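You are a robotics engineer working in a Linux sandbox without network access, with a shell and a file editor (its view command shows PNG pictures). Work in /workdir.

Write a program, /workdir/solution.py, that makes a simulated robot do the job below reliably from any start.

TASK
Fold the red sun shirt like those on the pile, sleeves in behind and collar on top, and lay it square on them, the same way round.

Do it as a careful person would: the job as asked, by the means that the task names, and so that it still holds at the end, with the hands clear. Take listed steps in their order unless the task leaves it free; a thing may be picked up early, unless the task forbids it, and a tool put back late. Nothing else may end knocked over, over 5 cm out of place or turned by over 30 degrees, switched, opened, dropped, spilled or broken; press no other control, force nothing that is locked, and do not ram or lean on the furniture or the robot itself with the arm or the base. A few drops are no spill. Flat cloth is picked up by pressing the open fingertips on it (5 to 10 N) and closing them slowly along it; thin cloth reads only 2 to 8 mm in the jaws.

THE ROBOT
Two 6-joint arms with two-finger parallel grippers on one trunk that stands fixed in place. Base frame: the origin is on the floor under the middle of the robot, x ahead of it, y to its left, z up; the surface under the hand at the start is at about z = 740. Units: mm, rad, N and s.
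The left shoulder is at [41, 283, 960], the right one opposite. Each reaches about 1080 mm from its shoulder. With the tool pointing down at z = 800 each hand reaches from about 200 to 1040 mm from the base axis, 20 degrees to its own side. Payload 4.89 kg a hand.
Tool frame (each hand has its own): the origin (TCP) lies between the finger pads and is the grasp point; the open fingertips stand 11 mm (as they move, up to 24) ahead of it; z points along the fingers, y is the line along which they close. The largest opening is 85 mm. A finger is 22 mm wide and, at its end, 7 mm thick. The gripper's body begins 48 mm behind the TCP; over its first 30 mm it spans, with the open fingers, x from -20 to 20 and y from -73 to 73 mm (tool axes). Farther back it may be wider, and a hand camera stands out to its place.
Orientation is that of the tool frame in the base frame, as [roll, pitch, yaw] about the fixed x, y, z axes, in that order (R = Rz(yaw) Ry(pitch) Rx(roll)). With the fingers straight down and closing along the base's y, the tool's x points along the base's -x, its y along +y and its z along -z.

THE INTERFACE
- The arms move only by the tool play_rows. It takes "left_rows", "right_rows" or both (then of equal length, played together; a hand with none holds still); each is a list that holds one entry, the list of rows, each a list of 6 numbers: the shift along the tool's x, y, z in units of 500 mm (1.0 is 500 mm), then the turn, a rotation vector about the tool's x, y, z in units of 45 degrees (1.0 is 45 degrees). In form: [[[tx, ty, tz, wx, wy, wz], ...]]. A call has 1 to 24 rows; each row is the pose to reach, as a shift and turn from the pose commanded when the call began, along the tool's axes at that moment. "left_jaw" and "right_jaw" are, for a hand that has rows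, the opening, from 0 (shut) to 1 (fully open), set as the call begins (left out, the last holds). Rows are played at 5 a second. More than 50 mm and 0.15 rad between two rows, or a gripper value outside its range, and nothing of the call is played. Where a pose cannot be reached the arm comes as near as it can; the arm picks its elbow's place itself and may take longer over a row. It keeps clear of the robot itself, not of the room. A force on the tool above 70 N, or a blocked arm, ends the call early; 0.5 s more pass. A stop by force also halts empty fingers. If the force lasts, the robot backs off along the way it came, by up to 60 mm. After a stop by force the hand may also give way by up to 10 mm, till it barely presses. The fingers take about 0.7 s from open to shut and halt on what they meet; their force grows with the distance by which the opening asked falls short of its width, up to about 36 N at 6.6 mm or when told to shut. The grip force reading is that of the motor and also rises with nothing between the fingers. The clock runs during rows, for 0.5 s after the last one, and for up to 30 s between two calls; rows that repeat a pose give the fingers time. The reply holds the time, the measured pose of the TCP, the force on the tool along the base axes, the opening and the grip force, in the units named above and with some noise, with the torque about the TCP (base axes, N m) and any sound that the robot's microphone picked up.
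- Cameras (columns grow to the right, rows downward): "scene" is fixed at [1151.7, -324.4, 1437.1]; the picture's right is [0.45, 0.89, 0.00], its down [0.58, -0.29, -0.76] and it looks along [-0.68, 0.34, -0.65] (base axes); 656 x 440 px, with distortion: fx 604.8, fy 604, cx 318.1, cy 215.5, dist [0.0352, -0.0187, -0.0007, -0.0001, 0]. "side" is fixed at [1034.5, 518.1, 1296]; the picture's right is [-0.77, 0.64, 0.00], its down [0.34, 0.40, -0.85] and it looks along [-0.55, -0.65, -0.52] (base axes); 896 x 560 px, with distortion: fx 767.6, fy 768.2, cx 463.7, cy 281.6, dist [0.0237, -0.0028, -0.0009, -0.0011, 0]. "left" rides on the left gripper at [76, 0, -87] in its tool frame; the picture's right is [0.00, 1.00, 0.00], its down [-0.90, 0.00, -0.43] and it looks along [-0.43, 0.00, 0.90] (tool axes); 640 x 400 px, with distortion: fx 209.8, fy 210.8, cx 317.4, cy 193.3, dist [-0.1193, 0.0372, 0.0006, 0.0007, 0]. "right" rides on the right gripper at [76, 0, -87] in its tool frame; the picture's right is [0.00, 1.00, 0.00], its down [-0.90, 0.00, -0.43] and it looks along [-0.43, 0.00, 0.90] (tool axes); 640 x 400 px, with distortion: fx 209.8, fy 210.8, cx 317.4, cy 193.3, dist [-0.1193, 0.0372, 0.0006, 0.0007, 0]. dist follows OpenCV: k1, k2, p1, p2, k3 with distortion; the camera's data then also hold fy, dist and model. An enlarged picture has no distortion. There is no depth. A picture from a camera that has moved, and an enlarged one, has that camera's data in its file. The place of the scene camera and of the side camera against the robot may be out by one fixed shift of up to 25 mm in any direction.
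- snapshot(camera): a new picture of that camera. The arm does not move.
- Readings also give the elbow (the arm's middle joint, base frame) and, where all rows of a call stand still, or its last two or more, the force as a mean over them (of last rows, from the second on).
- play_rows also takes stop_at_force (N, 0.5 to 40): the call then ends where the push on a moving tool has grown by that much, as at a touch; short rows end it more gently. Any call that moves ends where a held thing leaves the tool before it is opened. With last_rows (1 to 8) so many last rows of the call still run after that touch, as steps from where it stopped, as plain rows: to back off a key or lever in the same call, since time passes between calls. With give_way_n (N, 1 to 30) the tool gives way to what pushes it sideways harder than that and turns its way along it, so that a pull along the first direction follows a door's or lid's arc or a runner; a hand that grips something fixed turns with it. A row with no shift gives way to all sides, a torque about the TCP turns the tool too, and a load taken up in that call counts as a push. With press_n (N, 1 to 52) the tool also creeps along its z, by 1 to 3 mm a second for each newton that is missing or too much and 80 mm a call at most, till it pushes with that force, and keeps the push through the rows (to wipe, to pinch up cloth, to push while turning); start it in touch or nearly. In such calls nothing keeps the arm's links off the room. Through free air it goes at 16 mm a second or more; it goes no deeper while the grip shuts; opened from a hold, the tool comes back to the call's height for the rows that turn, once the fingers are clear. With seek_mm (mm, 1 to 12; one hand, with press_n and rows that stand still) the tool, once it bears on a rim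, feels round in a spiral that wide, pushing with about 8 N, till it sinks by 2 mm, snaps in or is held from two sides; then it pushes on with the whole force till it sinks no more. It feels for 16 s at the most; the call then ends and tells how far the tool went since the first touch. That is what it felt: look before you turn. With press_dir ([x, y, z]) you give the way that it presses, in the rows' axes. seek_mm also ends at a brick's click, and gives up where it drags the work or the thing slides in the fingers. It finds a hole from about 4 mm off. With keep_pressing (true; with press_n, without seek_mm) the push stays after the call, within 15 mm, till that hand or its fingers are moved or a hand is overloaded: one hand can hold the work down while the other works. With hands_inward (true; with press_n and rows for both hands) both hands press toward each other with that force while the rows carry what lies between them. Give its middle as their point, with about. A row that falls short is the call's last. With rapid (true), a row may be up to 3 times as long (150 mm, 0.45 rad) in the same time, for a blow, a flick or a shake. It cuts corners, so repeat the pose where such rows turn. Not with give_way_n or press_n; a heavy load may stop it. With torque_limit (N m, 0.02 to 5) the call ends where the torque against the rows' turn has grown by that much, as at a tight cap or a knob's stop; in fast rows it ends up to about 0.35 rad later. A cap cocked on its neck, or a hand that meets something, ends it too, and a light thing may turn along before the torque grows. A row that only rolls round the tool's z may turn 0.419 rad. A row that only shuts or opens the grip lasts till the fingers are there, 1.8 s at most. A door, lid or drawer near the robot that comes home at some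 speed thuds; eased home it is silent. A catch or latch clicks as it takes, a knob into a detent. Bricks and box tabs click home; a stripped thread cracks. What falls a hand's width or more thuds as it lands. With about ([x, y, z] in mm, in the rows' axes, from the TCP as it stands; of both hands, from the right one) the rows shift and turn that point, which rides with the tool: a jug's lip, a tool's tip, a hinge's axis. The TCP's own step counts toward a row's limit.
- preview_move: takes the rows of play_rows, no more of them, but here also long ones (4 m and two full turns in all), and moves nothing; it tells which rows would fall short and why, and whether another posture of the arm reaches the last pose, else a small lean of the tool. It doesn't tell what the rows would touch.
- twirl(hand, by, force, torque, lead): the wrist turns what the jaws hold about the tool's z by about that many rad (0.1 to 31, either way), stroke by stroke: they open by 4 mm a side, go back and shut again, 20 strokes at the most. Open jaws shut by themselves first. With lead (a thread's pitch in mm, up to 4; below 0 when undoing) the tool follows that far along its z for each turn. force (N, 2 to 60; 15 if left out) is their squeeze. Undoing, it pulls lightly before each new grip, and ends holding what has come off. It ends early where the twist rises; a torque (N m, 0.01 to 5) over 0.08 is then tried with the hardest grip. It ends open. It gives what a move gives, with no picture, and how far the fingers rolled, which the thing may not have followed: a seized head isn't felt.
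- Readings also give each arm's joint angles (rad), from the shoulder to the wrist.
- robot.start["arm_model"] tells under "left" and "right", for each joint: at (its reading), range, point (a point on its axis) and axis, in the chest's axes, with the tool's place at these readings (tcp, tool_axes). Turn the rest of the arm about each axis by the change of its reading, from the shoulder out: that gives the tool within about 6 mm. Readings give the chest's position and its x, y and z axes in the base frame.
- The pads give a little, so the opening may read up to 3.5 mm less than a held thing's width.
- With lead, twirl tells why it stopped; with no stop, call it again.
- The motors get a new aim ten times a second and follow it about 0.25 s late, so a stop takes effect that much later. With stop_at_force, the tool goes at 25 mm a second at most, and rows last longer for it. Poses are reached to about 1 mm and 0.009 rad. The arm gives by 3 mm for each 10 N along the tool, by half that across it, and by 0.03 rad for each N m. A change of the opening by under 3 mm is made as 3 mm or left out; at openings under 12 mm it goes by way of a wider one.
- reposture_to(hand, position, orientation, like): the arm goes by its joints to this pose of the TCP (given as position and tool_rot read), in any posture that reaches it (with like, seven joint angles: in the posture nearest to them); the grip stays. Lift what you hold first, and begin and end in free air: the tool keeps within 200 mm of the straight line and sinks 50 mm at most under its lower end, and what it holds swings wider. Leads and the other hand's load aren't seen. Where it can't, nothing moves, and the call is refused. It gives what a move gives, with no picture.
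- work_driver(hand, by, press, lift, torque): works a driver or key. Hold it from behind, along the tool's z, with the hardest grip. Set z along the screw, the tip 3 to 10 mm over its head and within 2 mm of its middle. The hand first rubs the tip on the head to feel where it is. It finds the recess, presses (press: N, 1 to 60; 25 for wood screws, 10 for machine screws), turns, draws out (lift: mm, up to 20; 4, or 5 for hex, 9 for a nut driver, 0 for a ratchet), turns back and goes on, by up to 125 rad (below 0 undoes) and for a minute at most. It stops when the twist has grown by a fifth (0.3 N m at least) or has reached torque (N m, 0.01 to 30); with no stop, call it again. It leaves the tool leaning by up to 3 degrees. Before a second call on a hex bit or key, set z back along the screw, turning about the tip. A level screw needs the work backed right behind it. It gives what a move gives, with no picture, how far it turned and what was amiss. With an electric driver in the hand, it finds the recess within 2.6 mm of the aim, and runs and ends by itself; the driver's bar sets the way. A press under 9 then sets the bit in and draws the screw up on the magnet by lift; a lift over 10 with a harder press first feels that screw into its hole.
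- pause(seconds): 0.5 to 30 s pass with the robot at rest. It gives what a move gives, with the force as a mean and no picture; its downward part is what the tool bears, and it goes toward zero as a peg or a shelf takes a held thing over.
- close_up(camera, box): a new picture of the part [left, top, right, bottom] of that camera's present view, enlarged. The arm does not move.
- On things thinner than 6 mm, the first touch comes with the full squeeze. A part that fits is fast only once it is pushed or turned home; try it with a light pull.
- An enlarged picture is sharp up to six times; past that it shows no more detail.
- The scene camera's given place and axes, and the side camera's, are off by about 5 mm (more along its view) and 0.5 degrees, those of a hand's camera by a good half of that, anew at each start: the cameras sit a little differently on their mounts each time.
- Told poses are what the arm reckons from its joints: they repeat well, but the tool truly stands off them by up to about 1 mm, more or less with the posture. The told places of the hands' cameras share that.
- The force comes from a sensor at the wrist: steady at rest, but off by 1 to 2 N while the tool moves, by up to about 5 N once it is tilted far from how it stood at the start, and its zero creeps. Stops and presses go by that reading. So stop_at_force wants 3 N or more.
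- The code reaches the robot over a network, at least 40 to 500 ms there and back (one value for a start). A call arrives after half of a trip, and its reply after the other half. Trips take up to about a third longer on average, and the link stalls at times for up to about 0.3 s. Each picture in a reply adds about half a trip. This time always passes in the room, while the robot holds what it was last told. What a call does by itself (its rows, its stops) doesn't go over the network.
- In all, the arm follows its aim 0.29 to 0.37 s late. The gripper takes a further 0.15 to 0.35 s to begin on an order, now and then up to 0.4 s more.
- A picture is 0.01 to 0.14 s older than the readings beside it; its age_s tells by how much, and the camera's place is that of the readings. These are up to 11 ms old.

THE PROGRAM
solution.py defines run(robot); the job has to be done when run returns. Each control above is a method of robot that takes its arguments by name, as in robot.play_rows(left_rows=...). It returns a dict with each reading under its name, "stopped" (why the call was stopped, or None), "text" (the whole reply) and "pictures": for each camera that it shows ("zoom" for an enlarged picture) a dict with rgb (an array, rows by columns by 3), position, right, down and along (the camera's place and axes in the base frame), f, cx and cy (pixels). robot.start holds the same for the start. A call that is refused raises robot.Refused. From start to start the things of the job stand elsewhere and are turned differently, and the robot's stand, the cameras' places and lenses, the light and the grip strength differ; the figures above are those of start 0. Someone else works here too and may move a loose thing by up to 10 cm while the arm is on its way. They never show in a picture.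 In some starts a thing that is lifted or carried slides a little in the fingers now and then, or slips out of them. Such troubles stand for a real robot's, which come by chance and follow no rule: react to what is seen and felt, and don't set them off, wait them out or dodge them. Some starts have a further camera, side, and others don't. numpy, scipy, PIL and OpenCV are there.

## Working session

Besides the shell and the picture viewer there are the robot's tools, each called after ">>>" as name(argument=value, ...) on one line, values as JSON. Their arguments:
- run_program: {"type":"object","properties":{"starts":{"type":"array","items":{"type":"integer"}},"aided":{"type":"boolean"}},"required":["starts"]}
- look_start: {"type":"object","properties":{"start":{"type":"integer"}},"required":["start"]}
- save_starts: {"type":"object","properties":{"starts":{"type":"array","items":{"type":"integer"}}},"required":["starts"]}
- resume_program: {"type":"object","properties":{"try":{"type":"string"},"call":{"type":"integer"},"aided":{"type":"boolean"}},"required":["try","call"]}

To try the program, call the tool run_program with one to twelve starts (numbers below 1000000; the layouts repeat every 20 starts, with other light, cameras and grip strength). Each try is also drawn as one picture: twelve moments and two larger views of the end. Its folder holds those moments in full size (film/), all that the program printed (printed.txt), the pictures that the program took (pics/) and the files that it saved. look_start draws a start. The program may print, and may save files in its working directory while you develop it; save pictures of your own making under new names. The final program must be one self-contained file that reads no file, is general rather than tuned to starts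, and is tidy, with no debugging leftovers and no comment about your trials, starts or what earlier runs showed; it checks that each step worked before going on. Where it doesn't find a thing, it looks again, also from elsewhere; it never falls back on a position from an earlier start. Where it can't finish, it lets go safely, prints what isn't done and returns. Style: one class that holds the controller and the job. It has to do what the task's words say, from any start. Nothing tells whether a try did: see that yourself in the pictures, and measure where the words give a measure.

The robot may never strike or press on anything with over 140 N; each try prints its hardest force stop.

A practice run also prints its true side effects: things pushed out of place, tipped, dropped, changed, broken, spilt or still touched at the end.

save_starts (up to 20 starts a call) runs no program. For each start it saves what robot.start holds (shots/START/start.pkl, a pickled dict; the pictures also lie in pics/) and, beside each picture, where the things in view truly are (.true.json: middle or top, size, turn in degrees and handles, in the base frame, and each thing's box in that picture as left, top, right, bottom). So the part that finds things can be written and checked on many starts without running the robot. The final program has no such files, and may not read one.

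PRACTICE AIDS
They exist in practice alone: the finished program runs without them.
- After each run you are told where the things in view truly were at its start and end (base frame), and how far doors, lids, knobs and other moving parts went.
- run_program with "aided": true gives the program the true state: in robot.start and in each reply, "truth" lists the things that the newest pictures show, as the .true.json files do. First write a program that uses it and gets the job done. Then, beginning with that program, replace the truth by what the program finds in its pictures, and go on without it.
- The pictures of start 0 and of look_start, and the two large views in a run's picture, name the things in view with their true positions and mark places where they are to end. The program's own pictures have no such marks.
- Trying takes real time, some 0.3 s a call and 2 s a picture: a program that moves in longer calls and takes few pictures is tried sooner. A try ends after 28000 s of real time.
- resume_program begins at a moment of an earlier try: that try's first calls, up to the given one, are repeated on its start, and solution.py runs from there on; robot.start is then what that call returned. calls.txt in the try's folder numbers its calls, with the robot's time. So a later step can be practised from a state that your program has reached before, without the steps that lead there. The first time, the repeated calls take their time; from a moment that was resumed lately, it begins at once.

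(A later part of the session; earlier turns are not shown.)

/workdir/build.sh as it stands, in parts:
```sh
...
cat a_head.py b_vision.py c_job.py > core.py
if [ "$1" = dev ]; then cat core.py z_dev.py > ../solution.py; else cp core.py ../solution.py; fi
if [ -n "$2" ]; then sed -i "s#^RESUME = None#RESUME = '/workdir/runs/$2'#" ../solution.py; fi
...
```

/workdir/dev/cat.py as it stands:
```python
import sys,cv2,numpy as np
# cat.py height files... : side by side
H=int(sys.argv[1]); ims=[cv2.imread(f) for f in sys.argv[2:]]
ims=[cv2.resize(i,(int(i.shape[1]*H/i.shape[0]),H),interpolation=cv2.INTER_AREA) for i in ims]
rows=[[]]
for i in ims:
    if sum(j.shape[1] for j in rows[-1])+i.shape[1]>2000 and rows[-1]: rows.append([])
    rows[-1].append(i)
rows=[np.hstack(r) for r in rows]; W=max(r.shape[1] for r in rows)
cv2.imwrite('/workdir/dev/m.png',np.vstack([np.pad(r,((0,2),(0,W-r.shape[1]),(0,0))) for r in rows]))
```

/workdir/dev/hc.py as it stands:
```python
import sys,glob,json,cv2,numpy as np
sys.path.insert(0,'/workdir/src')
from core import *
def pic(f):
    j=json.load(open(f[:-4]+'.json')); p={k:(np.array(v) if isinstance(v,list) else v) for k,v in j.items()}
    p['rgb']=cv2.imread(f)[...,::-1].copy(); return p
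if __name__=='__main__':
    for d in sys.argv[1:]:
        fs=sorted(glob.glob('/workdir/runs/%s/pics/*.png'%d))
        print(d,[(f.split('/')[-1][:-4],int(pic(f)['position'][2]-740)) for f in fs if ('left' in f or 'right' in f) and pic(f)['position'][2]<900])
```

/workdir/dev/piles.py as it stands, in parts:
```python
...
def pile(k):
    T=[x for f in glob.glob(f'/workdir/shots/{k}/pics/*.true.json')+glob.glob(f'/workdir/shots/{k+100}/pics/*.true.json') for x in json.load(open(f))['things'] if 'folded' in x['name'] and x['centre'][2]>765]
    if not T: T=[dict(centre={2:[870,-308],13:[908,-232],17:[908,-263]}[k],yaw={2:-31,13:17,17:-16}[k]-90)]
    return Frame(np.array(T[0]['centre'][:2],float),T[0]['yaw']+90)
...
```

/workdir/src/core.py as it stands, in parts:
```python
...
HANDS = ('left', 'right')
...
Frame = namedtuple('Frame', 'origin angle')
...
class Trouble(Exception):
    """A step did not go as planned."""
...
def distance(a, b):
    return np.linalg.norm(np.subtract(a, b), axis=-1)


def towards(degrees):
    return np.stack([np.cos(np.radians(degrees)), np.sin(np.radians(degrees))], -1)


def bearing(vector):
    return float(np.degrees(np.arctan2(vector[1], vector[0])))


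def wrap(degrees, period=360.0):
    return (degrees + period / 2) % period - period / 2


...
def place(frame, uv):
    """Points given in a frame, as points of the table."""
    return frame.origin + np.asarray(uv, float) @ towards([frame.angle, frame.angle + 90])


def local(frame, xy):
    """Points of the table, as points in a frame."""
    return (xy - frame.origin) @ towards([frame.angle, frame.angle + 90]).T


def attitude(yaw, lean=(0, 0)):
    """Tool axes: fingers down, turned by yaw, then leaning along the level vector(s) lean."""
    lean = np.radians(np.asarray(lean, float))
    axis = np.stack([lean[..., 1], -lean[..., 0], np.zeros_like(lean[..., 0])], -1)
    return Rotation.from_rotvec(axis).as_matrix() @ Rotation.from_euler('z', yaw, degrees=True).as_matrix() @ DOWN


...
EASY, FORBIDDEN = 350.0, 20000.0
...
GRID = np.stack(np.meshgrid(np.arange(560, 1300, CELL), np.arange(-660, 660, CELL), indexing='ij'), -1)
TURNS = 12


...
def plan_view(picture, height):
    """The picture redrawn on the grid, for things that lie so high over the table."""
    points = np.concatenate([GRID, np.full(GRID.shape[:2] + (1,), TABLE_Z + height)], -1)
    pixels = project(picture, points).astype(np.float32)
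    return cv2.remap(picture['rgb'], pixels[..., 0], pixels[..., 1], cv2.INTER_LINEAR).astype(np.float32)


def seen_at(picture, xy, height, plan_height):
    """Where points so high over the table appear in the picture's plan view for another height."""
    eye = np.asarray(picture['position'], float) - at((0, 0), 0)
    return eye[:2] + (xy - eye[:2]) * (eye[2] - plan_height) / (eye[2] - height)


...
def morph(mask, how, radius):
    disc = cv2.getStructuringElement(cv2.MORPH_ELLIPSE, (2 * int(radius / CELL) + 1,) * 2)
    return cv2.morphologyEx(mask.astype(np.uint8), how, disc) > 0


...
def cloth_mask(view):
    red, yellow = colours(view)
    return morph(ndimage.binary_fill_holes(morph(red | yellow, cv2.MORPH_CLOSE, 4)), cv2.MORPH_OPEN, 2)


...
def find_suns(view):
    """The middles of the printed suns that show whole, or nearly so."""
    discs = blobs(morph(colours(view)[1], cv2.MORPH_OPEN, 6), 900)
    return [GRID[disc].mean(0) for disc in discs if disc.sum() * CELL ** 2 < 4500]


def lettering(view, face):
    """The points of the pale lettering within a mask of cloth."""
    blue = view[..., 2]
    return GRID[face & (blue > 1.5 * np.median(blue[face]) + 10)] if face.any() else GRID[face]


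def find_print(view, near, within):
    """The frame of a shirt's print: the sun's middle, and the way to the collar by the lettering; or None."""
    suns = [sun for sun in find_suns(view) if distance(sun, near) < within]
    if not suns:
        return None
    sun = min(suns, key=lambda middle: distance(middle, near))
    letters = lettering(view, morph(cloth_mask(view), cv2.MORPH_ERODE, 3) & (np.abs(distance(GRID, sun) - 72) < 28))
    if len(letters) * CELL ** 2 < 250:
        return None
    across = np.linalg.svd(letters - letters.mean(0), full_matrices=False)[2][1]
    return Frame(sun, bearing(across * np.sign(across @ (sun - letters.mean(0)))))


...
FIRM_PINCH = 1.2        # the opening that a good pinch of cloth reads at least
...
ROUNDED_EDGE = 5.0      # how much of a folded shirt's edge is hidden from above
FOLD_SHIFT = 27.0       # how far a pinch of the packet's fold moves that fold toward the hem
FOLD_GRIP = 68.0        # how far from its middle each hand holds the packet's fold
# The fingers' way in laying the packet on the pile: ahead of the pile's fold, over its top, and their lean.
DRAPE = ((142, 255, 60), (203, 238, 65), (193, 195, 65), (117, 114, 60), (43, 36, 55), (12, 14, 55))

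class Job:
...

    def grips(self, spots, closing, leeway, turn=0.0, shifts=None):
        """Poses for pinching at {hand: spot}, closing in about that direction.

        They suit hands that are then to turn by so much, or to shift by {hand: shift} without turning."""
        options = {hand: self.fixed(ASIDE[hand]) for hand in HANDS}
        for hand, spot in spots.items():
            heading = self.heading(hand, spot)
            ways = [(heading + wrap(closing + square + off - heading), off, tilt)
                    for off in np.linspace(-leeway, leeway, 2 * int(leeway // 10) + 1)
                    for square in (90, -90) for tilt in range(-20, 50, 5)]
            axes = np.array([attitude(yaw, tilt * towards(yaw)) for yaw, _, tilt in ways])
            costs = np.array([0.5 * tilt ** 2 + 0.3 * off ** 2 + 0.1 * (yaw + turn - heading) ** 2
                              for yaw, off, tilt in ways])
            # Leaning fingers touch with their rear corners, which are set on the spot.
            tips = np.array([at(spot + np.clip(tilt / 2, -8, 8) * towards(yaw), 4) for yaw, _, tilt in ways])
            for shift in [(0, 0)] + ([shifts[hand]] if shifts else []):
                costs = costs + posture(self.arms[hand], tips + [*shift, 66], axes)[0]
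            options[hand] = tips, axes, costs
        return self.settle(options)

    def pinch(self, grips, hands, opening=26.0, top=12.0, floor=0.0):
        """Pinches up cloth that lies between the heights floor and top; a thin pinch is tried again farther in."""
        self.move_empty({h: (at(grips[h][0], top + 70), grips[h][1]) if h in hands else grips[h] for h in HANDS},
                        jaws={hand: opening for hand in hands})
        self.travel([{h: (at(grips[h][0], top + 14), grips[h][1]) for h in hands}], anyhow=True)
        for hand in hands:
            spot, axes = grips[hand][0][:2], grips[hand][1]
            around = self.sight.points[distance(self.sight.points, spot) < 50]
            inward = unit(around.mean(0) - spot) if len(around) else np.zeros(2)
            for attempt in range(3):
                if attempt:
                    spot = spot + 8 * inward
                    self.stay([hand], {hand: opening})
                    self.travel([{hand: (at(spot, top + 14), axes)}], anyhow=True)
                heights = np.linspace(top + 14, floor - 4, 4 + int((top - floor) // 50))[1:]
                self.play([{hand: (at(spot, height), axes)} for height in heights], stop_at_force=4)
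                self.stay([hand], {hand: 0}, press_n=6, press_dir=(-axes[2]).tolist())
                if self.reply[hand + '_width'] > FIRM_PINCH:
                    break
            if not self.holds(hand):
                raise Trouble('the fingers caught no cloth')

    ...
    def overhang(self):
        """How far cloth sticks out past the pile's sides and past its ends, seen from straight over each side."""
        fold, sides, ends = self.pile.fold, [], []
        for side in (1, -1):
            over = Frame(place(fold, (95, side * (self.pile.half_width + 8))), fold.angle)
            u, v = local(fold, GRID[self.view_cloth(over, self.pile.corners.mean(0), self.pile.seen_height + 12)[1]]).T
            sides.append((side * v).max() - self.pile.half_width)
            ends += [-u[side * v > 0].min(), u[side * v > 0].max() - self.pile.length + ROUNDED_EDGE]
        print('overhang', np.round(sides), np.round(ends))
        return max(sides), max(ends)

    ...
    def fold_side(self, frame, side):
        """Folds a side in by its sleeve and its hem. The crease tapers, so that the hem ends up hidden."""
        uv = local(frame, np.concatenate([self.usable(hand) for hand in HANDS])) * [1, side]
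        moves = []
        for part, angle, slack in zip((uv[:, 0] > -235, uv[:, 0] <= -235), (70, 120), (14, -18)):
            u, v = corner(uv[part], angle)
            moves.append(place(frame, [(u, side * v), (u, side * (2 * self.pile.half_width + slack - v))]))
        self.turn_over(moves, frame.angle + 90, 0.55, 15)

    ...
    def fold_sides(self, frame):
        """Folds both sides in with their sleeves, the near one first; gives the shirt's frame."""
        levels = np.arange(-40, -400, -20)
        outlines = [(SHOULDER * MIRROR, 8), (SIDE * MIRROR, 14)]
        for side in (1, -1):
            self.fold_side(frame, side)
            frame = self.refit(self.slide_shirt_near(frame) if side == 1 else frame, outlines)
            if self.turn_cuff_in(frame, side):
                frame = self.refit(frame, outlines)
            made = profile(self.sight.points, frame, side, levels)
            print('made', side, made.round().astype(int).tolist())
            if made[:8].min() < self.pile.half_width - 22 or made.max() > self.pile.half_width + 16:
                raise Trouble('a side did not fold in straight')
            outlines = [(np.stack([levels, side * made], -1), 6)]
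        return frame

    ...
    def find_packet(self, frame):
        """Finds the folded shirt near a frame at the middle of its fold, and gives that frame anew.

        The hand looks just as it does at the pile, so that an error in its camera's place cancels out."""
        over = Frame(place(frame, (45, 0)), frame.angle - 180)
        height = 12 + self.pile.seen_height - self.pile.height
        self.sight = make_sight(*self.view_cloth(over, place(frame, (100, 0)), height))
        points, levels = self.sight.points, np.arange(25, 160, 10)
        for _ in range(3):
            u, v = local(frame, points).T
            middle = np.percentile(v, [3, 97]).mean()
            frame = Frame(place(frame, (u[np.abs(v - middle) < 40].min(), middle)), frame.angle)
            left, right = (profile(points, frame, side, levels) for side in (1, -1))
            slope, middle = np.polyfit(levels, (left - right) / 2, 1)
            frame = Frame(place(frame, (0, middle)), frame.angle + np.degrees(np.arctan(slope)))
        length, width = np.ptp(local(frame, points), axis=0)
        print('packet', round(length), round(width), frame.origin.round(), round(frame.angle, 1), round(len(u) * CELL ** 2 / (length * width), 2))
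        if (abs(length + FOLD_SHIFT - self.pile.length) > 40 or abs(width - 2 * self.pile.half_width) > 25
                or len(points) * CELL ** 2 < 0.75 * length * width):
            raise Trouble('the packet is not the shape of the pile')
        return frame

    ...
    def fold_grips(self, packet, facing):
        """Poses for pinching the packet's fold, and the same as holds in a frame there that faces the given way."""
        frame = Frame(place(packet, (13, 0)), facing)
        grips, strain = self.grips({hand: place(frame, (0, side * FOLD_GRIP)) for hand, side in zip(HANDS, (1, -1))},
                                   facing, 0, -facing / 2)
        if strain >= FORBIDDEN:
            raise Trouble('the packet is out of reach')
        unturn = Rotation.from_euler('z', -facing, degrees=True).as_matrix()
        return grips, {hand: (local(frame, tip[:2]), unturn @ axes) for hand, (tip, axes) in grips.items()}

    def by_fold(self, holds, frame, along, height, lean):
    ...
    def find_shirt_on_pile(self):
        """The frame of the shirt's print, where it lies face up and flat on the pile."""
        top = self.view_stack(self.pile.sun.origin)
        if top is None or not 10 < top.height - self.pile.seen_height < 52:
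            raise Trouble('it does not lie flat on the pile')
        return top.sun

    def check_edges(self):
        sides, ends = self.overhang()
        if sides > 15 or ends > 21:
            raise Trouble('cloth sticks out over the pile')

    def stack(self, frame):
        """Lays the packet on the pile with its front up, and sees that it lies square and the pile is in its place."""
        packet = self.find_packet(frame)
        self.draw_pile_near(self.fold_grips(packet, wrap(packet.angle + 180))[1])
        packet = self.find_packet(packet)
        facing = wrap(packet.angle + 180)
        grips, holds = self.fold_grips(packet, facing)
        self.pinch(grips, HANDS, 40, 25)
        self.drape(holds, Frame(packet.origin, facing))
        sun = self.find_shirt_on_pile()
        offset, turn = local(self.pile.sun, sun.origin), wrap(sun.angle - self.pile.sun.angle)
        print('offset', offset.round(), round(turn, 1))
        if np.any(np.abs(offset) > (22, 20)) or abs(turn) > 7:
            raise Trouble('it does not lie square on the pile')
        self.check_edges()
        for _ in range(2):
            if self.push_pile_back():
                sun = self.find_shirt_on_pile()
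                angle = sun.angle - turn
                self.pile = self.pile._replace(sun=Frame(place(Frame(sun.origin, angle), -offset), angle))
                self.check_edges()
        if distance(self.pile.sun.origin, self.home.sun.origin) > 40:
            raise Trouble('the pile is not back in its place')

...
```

```bash
cd /workdir; cat runs/040_start10/log.txt | cut -c1-170;  python3 dev/cat.py 400 runs/040_start10/s0*.png
```

```text
    play 1 1  t 254.9 L [660, 500, 360] yaw-0 lean0 e0 w36.3 R [744, 167, 270] yaw-89 lean15 e1 w84.7  real 1
strain 219.19949829616505
    play 3 14  t 259.9 L [804, 141, 95] yaw4 lean24 e0 w50.3 R [683, 138, 95] yaw-1 lean20 e1 w50.0  real 3
    play 4 2  t 261.4 L [803, 142, 39] yaw4 lean24 e1 w50.3 R [684, 138, 39] yaw-1 lean20 e1 w50.0  real 2
    play 5 3 {'stop_at_force': 4} t 263.8 L [803, 141, 8] yaw4 lean24 e12 w50.3  real 8
    play 6 2 {'press_n': 6} t 266.0 L [804, 141, 10] yaw4 lean24 e2 w6.3  real 14
    play 7 3 {'stop_at_force': 4} t 268.4 R [683, 138, 9] yaw-1 lean20 e13 w50.0  real 19
    play 8 2 {'press_n': 6} t 270.6 R [684, 139, 11] yaw-1 lean20 e2 w6.7  real 18
    play 9 24  t 276.8 L [844, -50, 299] yaw41 lean38 e2 w5.5 R [762, -135, 296] yaw51 lean36 e4 w5.9  real 38
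    play 10 8  t 279.5 L [882, -205, 297] yaw72 lean62 e1 w5.5 R [867, -326, 298] yaw92 lean61 e1 w5.9  real 14
    play 13 20  t 285.3 L [753, -189, 57] yaw73 lean57 e2 w5.2 R [738, -310, 58] yaw91 lean56 e1 w5.9  real 32
    play 14 2  t 287.2 L [753, -189, 58] yaw73 lean57 e0 w36.3 R [738, -310, 58] yaw91 lean56 e1 w35.9  real 11
    play 15 7  t 289.6 L [690, -184, 173] yaw78 lean36 e1 w36.3 R [676, -304, 173] yaw87 lean33 e1 w35.9  real 7
    play 16 16  t 293.9 L [660, 499, 362] yaw0 lean0 e3 w36.3  real 3
    play 17 16  t 298.0 R [844, -318, 270] yaw-7 lean1 e1 w85.1  real 2
    play 19 4  t 300.3 R [857, -208, 270] yaw-7 lean0 e1 w85.1  real 1
STACK ([796, -255], -11.2, 68.5) call 20
Frame(origin=array([ 796.37429538, -255.19785795]), angle=-11.195274566694298)
    play 21 2  t 302.3 L [660, 500, 360] yaw-0 lean0 e1 w36.3 R [840, -159, 270] yaw-7 lean0 e1 w85.1  real 1
    play 23 6  t 304.9 L [660, 500, 360] yaw-0 lean0 e1 w36.3 R [815, -362, 270] yaw-7 lean0 e1 w85.1  real 1
overhang [-3.  9.] [  8. -14.  12. -16.]
TRUTH None
OTHERS []
END t 304.9 edges 626.75 568.5
```

View /workdir/dev/m.png

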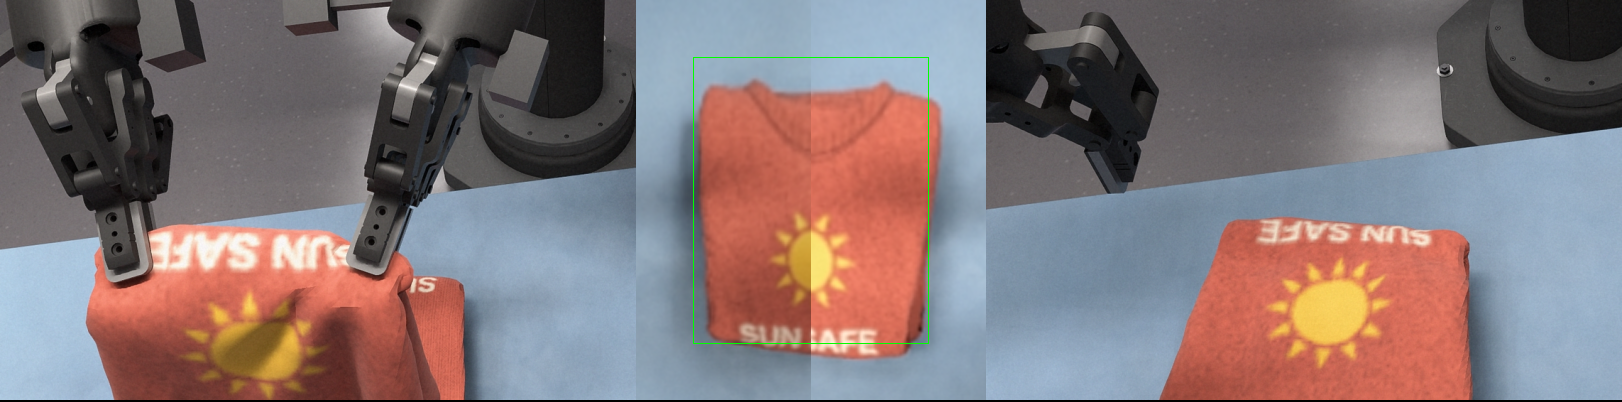

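```bash
cd /workdir
cat > dev/rays.py <<'E'
from hc import *
import re
def phase(view,sun,lo=26,hi=44):
    r=distance(GRID,sun); ring=(r>lo)&(r<hi)
    off=GRID[ring]-sun; a=np.arctan2(off[:,1],off[:,0])
    g=view[ring][:,1]; g=g-g.mean()
    z=(g*np.exp(12j*a)).sum()
    return np.degrees(np.angle(z))/12, abs(z)/np.abs(g).sum()
for d in sorted(glob.glob('/workdir/runs/03[456]_*'))+['/workdir/runs/040_start10']:
    fs=sorted(glob.glob(d+'/pics/*right.png'))
    nums={int(f.split('/')[-1][:3]):f for f in fs}
    out=[]
    for m in re.finditer(r'STACK \(\[(-?\d+), (-?\d+)\], (\S+), (\S+)\) call (\d+)',open(d+'/log.txt').read()):
        x,y,a,h,c=map(float,m.groups()); c=int(c)
        ks=[k for k in nums if k<=c][-2:]
        v=sum(plan_view(pic(nums[k]),h) for k in ks)/2
        fr=find_print(v,np.array([x,y]),130)
        if fr is None: out.append('none'); continue
        sun=fr.origin
        letters=lettering(v, morph(cloth_mask(v), cv2.MORPH_ERODE, 3) & (np.abs(distance(GRID, sun) - 72) < 28))
        rough=bearing(sun-letters.mean(0))
        ph,q=phase(v,sun)
        out.append('h%2.0f svd %5.1f rough %5.1f ray %5.1f q%.2f'%(h,fr.angle,rough,rough+wrap(ph-rough,30),q))
    print(d[14:]); print('\n'.join('   '+o for o in out))
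E
cd dev; python3 rays.py
```

```text
034_start12
   h28 svd -24.0 rough -31.7 ray -23.9 q0.53
   h28 svd -23.7 rough -30.8 ray -23.9 q0.52
   h29 svd -23.7 rough -30.9 ray -23.9 q0.52
   h70 svd -27.0 rough -32.7 ray -40.0 q0.07
   h70 svd -24.6 rough -26.6 ray -39.4 q0.11
   h69 svd -24.6 rough -26.3 ray -39.4 q0.12
   h65 svd -25.9 rough -28.3 ray -25.9 q0.52
034_start13
   h36 svd  16.9 rough  15.5 ray  16.9 q0.53
034_start18
   h35 svd -17.2 rough -17.8 ray -17.6 q0.52
034_start19
   h34 svd -31.5 rough -39.3 ray -31.5 q0.54
   h36 svd -31.3 rough -39.1 ray -31.6 q0.52
   h36 svd -31.3 rough -39.1 ray -31.6 q0.52
   h67 svd -32.2 rough -47.6 ray -61.2 q0.10
034_start2
   h31 svd -29.9 rough -38.8 ray -30.2 q0.54
   h30 svd -29.9 rough -34.9 ray -30.1 q0.53
   h31 svd -30.0 rough -34.7 ray -30.1 q0.53
   h66 svd -24.8 rough -47.1 ray -58.2 q0.05
   h64 svd -78.0 rough -79.6 ray -75.9 q0.18
   h64 svd -78.0 rough -79.6 ray -75.9 q0.18
   h63 svd -28.5 rough -32.5 ray -29.9 q0.47
034_start7
   h36 svd -10.9 rough -12.3 ray -11.3 q0.53
   h37 svd -10.6 rough -14.8 ray -11.2 q0.52
   h35 svd -10.8 rough -15.4 ray -11.2 q0.53
   h67 svd  27.2 rough   7.4 ray  20.1 q0.11
035_start10
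   h32 svd  -6.8 rough -11.6 ray  -7.0 q0.54
   none
   none
   none
   h60 svd  21.7 rough  -6.3 ray  -6.6 q0.22
   h33 svd  -6.2 rough -10.1 ray  -6.5 q0.55
   h33 svd -54.5 rough -82.6 ray -96.5 q0.52
   none
   none
035_start13
   h36 svd  17.1 rough  14.5 ray  16.9 q0.53
   none
   none
   none
   h36 svd  17.3 rough  13.4 ray  17.0 q0.52
   h37 svd  17.5 rough  13.5 ray  17.0 q0.53
   none
035_start18
   h34 svd -17.2 rough -17.7 ray -17.6 q0.53
035_start19
   h34 svd -31.6 rough -39.9 ray -31.5 q0.54
   none
   none
   h68 svd -29.6 rough -49.2 ray -61.0 q0.06
   h66 svd -32.7 rough -40.9 ray -31.6 q0.14
035_start5
   h29 svd -12.1 rough -19.9 ray -11.6 q0.54
   none
   none
   none
   h60 svd   8.5 rough -14.8 ray -11.1 q0.14
   h29 svd -10.9 rough -16.0 ray -11.2 q0.53
   h29 svd -11.7 rough -17.5 ray -11.2 q0.52
   none
   none
035_start7
   h38 svd -10.8 rough -12.4 ray -11.2 q0.53
   none
   none
   h63 svd  24.7 rough   2.8 ray -10.4 q0.17
   h63 svd  25.2 rough   2.0 ray -10.5 q0.22
   h36 svd -10.7 rough -15.3 ray -11.0 q0.53
036_start10
   h33 svd  -6.8 rough -11.0 ray  -6.9 q0.54
   h32 svd  -6.8 rough -12.8 ray  -6.9 q0.53
   h33 svd  -6.7 rough -12.4 ray  -6.9 q0.53
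   h58 svd  16.6 rough  -8.5 ray  -6.3 q0.24
036_start13
   h37 svd  17.1 rough  15.7 ray  16.9 q0.53
   h36 svd  17.2 rough  12.4 ray  17.0 q0.52
   h72 svd  30.4 rough  21.3 ray  18.1 q0.03
036_start14
   h34 svd  13.3 rough   9.9 ray  12.9 q0.55
   none
   none
036_start5
   h30 svd -11.9 rough -18.5 ray -11.7 q0.53
   h28 svd -11.7 rough -17.4 ray -11.7 q0.54
   h30 svd -11.5 rough -16.6 ray -11.6 q0.53
   h58 svd  16.2 rough -11.4 ray -11.1 q0.19
   h59 svd -20.2 rough -21.3 ray -11.3 q0.17
036_start6
   h38 svd   8.4 rough   1.9 ray   7.6 q0.53
   h36 svd   7.9 rough   4.5 ray   7.7 q0.54
036_start7
   h36 svd -10.9 rough -12.4 ray -11.3 q0.53
   h34 svd -10.9 rough -15.9 ray -11.2 q0.53
   h36 svd -10.7 rough -14.7 ray -11.2 q0.52
   h79 svd  30.3 rough  50.0 ray  63.0 q0.08Traceback (most recent call last):
  File "/workdir/dev/rays.py", line 17, in <module>
    fr=find_print(v,np.array([x,y]),130)
  File "/workdir/src/core.py", line 249, in find_print
    suns = [sun for sun in find_suns(view) if distance(sun, near) < within]
                           ~~~~~~~~~^^^^^^
  File "/workdir/src/core.py", line 237, in find_suns
    discs = blobs(morph(colours(view)[1], cv2.MORPH_OPEN, 6), 900)
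                        ~~~~~~~^^^^^^
  File "/workdir/src/core.py", line 210, in colours
    r, g, b = view[..., 0], view[..., 1], view[..., 2]
              ~~~~^^^^^^^^
TypeError: 'float' object is not subscriptable
```

```bash
cd /workdir/dev; cat > rays.py <<'E'
from hc import *
import re
def phase(view,sun,lo=26,hi=44):
    r=distance(GRID,sun); ring=(r>lo)&(r<hi)
    off=GRID[ring]-sun; a=np.arctan2(off[:,1],off[:,0])
    g=view[ring][:,1]; g=g-g.mean()
    z=(g*np.exp(12j*a)).sum()
    return np.degrees(np.angle(z))/12, abs(z)/np.abs(g).sum()
def pairs(d):
    ps=[(int(f.split('/')[-1][:3]),pic(f)) for f in sorted(glob.glob(d+'/pics/*right.png'))]
    return [(b[0],a[1],b[1]) for a,b in zip(ps,ps[1:]) if b[0]-a[0]==2 and abs(distance(a[1]['position'],b[1]['position'])-110)<4]
def stereo(pictures):
    suns=[]
    for p in pictures:
        s=find_suns(plan_view(p,50))
        if not s: return None
        suns.append(min(s,key=lambda x:distance(x,p['position'][:2])))
    h=min(np.arange(-10,150,.5),key=lambda h:distance(*(seen_at(p,s,50,h) for p,s in zip(pictures,suns))))
    return h,seen_at(pictures[0],suns[0],50,h)
if __name__=='__main__':
  for d in sorted(glob.glob('/workdir/runs/03[456]_*'))+['/workdir/runs/040_start10']:
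    out=[]
    for n,a,b in pairs(d):
        r=stereo([a,b])
        if not r: continue
        h,s=r
        v=(plan_view(a,h)+plan_view(b,h))/2
        fr=find_print(v,s,130)
        if fr is None: out.append('none'); continue
        sun=fr.origin
        letters=lettering(v, morph(cloth_mask(v), cv2.MORPH_ERODE, 3) & (np.abs(distance(GRID, sun) - 72) < 28))
        rough=bearing(sun-letters.mean(0))
        ph,q=phase(v,sun)
        if h>45 or not out: out.append('%d h%2.0f svd %5.1f rough %5.1f ray %5.1f q%.2f'%(n,h,fr.angle,rough,fr.angle+wrap(ph-fr.angle,30),q))
    print(d[14:]); print('\n'.join('   '+o for o in out))
E
python3 rays.py
```

```text
034_start12
   8 h28 svd -23.7 rough -30.8 ray -23.9 q0.52
   166 h70 svd -26.1 rough -35.8 ray -25.8 q0.49
   179 h70 svd -23.5 rough -32.6 ray -23.3 q0.49
   191 h69 svd -23.6 rough -32.1 ray -23.3 q0.49
   205 h65 svd -24.0 rough -32.4 ray -24.1 q0.48
034_start13
   8 h36 svd  17.3 rough  12.7 ray  17.0 q0.53
034_start18

034_start19
   128 h36 svd -31.2 rough -39.7 ray -31.5 q0.52
   166 h67 svd -35.6 rough -38.7 ray -34.0 q0.44
034_start2
   8 h31 svd -30.0 rough -34.7 ray -30.1 q0.53
   182 h66 svd -28.4 rough -36.6 ray -28.7 q0.46
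   207 h64 svd -27.9 rough -35.3 ray -28.1 q0.47
   221 h63 svd -27.6 rough -33.7 ray -28.9 q0.46
034_start7
   8 h36 svd -10.7 rough -14.9 ray -11.2 q0.53
   191 h67 svd  -8.7 rough -12.7 ray  -6.6 q0.48
035_start10
   8 h32 svd  -6.8 rough -13.0 ray  -6.9 q0.53
   243 h61 svd -12.3 rough -14.9 ray -10.5 q0.43
   252 h60 svd -12.3 rough -15.3 ray -10.5 q0.41
   458 h62 svd  -6.6 rough -17.7 ray  -8.4 q0.51
035_start13
   8 h36 svd  17.1 rough  12.7 ray  17.0 q0.52
   183 h68 svd  17.2 rough  12.8 ray  16.1 q0.51
035_start18

035_start19
   138 h34 svd -31.1 rough -39.6 ray -31.5 q0.52
   172 h68 svd -36.8 rough -45.2 ray -39.8 q0.47
035_start5
   202 h30 svd -11.5 rough -15.5 ray -11.6 q0.54
   235 h62 svd  -9.0 rough -14.8 ray  -8.6 q0.49
   448 h64 svd  -8.6 rough -16.7 ray -10.1 q0.50
035_start7
   144 h34 svd -10.8 rough -17.0 ray -11.1 q0.53
   178 h63 svd -11.5 rough -17.5 ray -12.2 q0.52
   187 h63 svd -11.6 rough -19.7 ray -12.2 q0.51
036_start10
   8 h33 svd  -6.7 rough -12.4 ray  -6.9 q0.53
   161 h58 svd  -9.8 rough -21.9 ray -13.0 q0.51
036_start13
   173 h36 svd  17.4 rough  15.8 ray  17.0 q0.54
   196 h72 svd  17.1 rough  16.1 ray  17.0 q0.51
036_start14
   8 h34 svd  13.4 rough  10.0 ray  12.9 q0.53
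   294 h73 svd   8.6 rough   7.8 ray  10.9 q0.44
036_start5
   243 h28 svd -11.3 rough -16.2 ray -11.6 q0.56
   275 h58 svd -10.6 rough -19.1 ray -10.9 q0.50
   287 h59 svd  -8.8 rough -15.5 ray  -9.2 q0.51
036_start6
   8 h38 svd   8.0 rough   4.2 ray   7.7 q0.53
036_start7
   8 h36 svd -10.7 rough -14.8 ray -11.2 q0.52
   212 h79 svd   6.1 rough  -3.8 ray  17.8 q0.48
040_start10
```

```bash
cd /workdir; python3 - <<'E'
def sub(f, pairs):
    s=open(f).read()
    for a,b in pairs:
        assert s.count(a)==1,(a,s.count(a))
        s=s.replace(a,b)
    open(f,'w').write(s)
sub('src/b_vision.py',[
('''def find_print(view, near, within):
    """The frame of a shirt's print: the sun's middle, and the way to the collar by the lettering; or None."""
''','''def nearest_ray(view, sun, angle):
    """The direction of that ray of a printed sun which points most nearly the given way."""
    ring = np.abs(distance(GRID, sun) - 35) < 9
    x, y = (GRID[ring] - sun).T
    green = view[ring][:, 1]
    phase = np.angle((green - green.mean()) @ np.exp(1j * RAYS * np.arctan2(y, x)), deg=True) / RAYS
    return angle + wrap(phase - angle, 360 / RAYS)


def find_print(view, near, within):
    """The frame of a shirt's print: the sun's middle, and its ray that points away from the lettering; or None."""
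'''),
('''    return Frame(sun, bearing(across * np.sign(across @ (sun - letters.mean(0)))))''',
 '''    return Frame(sun, nearest_ray(view, sun, bearing(across * np.sign(across @ (sun - letters.mean(0))))))'''),
('TURNS = 12\n','TURNS = 12      # how many directions of a seam are told apart\nRAYS = 12       # how many rays the printed sun has\n'),
])
sub('src/c_job.py',[
("FOLD_SHIFT = 27.0 ","FOLD_SHIFT = 21.0 "),
("FOLD_GRIP = 68.0        # how far from its middle each hand holds the packet's fold\n",
 "FOLD_GRIP = (18, 68)    # where each hand holds the packet: how far from its fold, and from its middle\n"
 "FOLD_PINCH = 4.0        # the opening that a pinch of all the packet's layers reads at least\n"
 "SCOOP = 14.0            # how far the fingers lean toward the packet, so that one of them gets under its fold\n"),
("(43, 36, 55), (12, 14, 55))","(50, 36, 55), (20, 14, 55))"),
("def grips(self, spots, closing, leeway, turn=0.0, shifts=None):\n        \"\"\"Poses for pinching at {hand: spot}, closing in about that direction.\n",
 "def grips(self, spots, closing, leeway, turn=0.0, shifts=None, lean=(0, 0)):\n        \"\"\"Poses for pinching at {hand: spot}, closing in about that direction, with a lean added along it.\n"),
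("attitude(yaw, tilt * towards(yaw)) for yaw, _, tilt in ways","attitude(yaw, tilt * towards(yaw) + lean) for yaw, _, tilt in ways"),
("def pinch(self, grips, hands, opening=26.0, top=12.0, floor=0.0):","def pinch(self, grips, hands, opening=26.0, top=12.0, floor=0.0, firm=FIRM_PINCH):"),
("['_width'] > FIRM_PINCH" if 0 else "'_width'] > FIRM_PINCH","'_width'] > firm"),
("(70, 120), (14, -18))","(70, 120), (10, -16))"),
("abs(length + FOLD_SHIFT - self.pile.length) > 40","abs(length - self.pile.length) > 36"),
('''        frame = Frame(place(packet, (13, 0)), facing)
        grips, strain = self.grips({hand: place(frame, (0, side * FOLD_GRIP)) for hand, side in zip(HANDS, (1, -1))},
                                   facing, 0, -facing / 2)
        if strain >= FORBIDDEN:
            raise Trouble('the packet is out of reach')
        unturn = Rotation.from_euler('z', -facing, degrees=True).as_matrix()
        return grips, {hand: (local(frame, tip[:2]), unturn @ axes) for hand, (tip, axes) in grips.items()}
''','''        frame = Frame(place(packet, (FOLD_GRIP[0], 0)), facing)
        spots = {hand: place(frame, (0, side * FOLD_GRIP[1])) for hand, side in zip(HANDS, (1, -1))}
        for scoop in (SCOOP, SCOOP / 2, 0):
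            grips, strain = self.grips(spots, facing, 0, -facing / 2, lean=-scoop * towards(facing))
            if strain < FORBIDDEN:
                unturn = Rotation.from_euler('zy', (-facing, -scoop), degrees=True).as_matrix()
                return grips, {hand: (local(frame, tip[:2]), unturn @ axes) for hand, (tip, axes) in grips.items()}
        raise Trouble('the packet is out of reach')
'''),
("self.pinch(grips, HANDS, 40, 25)","self.pinch(grips, HANDS, 50, 25, firm=FOLD_PINCH)"),
('''            raise Trouble('it does not lie flat on the pile')
        return top.sun
''','''            raise Trouble('it does not lie flat on the pile')
        turn = wrap(top.sun.angle - self.pile.sun.angle)
        if abs(turn) > 45:
            raise Trouble('it lies the wrong way round')
        # The pile's own lettering may show beside the shirt's, so that the wrong ray was taken.
        return Frame(top.sun.origin, self.pile.sun.angle + wrap(turn, 360 / RAYS))
'''),
("np.round(ends))\n","np.round(ends))  # dev\n"),
(".astype(int).tolist())\n",".astype(int).tolist())  # dev\n"),
("(length * width), 2))\n","(length * width), 2))  # dev\n"),
("round(turn, 1))\n","round(turn, 1))  # dev\n"),
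])
E
sed -i 's/else cp core.py ..\/solution.py; fi/else grep -v "  # dev$" core.py > ..\/solution.py; fi/' build.sh; bash build.sh dev; cat dev/dry.py | head -70
```

```text
1456 ../solution.py
import sys; sys.path.insert(0,'/workdir/src')
from core import *
from piles import pile
import pickle,json,time
def poly(frame,pts):
    m=np.zeros(GRID.shape[:2],np.uint8); cv2.fillPoly(m,[cells(place(frame,pts))[:,::-1].astype(np.int32)],1); return m>0
def shirt(frame,l=True,r=True,hem=-425):
    half=lambda out:[(13,53),(3,64),(-31,135),(-115,248),(-185,193),(-165,158),(hem,158)] if out else [(13,53),(3,64),(-11,94),(hem,94)]
    return poly(frame,[(0,0)]+half(l)+[(u,-v) for u,v in half(r)[::-1]])
def mk(c): return Pile(Frame(place(c,(-42,0)),c.angle),42,42,94.5,229)
class F(Job):
    def __init__(s,k):
        class R: start=pickle.load(open('/workdir/shots/0/start.pkl','rb'))
        Job.__init__(s,R); s.near_edge,s.left_edge=627,575; s.worst=0; s.rows=0; s.pose=dict(HOME)
        s.pile=mk(pile(k)); s.reply=dict(s.reply); s.log=[]
    def play(s,rows,jaws=None,**how):
        if how.get('stop_at_force')==3: rows=[r for r in rows if distance(r['left'][0],r['right'][0])<s.taut] or [s.pose]
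        for h in rows[-1]: s.pose[h]=rows[-1][h]; s.reply[h+'_width']=3
        s.rows+=len(rows); s.log.append(rows); return True
    def travel(s,*ways,anyhow=False,**k):
        w=[s.route(x)[1] for x in ways[:1]]
        if w[0]>=FORBIDDEN:
            w=[s.route(x)[1]<FORBIDDEN for x in ways]; print('  alt',sys._getframe(2).f_code.co_name,sys._getframe(2).f_lineno,w.index(True) if any(w) else 'NONE',end='')
        Job.travel(s,*ways,anyhow=True,**k)
    def see(s,m): s.move_empty(HOME); s.sight=Sight(None,m,GRID[m],None,None,0,0)
    def view_stack(s,near):
        for side in (-55,55): s.move_empty({'right':(at(near+[45,side],270),0)})
        print(' minx %.0f'%s.pile.corners[:,0].min(),end='')
        return Stack(Frame(near,s.pile.sun.angle),42+30*s.covered,None)
    def view_cloth(s,over,near,height):
        s.move_empty({'left':ASIDE['left'],'right':(at(over.origin,270),over.angle)}); print(' lean',yaw_and_lean(s.pose['right'][1])[1].round(),end='')
        m=hull_mask(s.pile.corners) if distance(near,s.pile.sun.origin)<100 else s.packet
        return np.zeros(GRID.shape[:2]+(3,),'f4')+1,m
    def pinch(s,g,hands,*a,**k):
        if V: print('\n   pinch',sys._getframe(2).f_code.co_name,[(h[0],np.round(g[h][0][:2]).tolist(),round(yaw_and_lean(g[h][1])[0]),round(np.hypot(*yaw_and_lean(g[h][1])[1]))) for h in hands],sys._getframe(1).f_locals.get('keep'),end='')
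        Job.pinch(s,g,hands,*a,**k)
    def grips(s,*a,**k):
        g,st=Job.grips(s,*a,**k)
        if V>1: print('\n   grips',sys._getframe(1).f_code.co_name,[(h[0],np.round(g[h][0][:2]).tolist(),round(yaw_and_lean(g[h][1])[0]),round(np.hypot(*yaw_and_lean(g[h][1])[1]))) for h in a[0]],round(st),end='')
        return g,st
    def by_fold(s,*a):
        g,st=Job.by_fold(s,*a)
        if V>1: print('\n   by_fold',a[2:],[(h[0],round(yaw_and_lean(g[h][1])[0]),np.round(yaw_and_lean(g[h][1])[1]).tolist()) for h in g],round(st),end='')
        return g,st
V=0
if __name__=='__main__':
  V=sys.argv.count('-v')
  for k in [int(a) for a in sys.argv[1:] if a!='-v']:
   try:
    j=F(k); t=time.time(); print(k,'left',round(j.pile_left()),end=' ')
    lane=max(70,j.pile_left()+280)+25
    j.see(shirt(Frame(np.array([650,lane]),180),hem=-350)); j.taut=300; print(j.lay_by_hem(0,False,False),end='')
    fr=Frame(np.array([875,j.held[0][1]+420]),85)
    j.see(shirt(fr)); print(j.lay_by_hem(-95,True,True),end='')
    j.see(shirt(fr)); j.fold_side(fr,1); fr=j.slide_shirt_near(fr)
    j.see(shirt(fr,l=False)); j.fold_side(fr,-1)
    j.see(shirt(fr,False,False)); j.packet=shirt(fr,False,False,-191)
    j.stack(j.fold_hem(fr)); j.attempt(j.clear_pile); j.move_empty(ASIDE); print(' rows',j.rows,'cpu %.0f'%(time.time()-t))
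   except Trouble as e: print(' TROUBLE',e)
```

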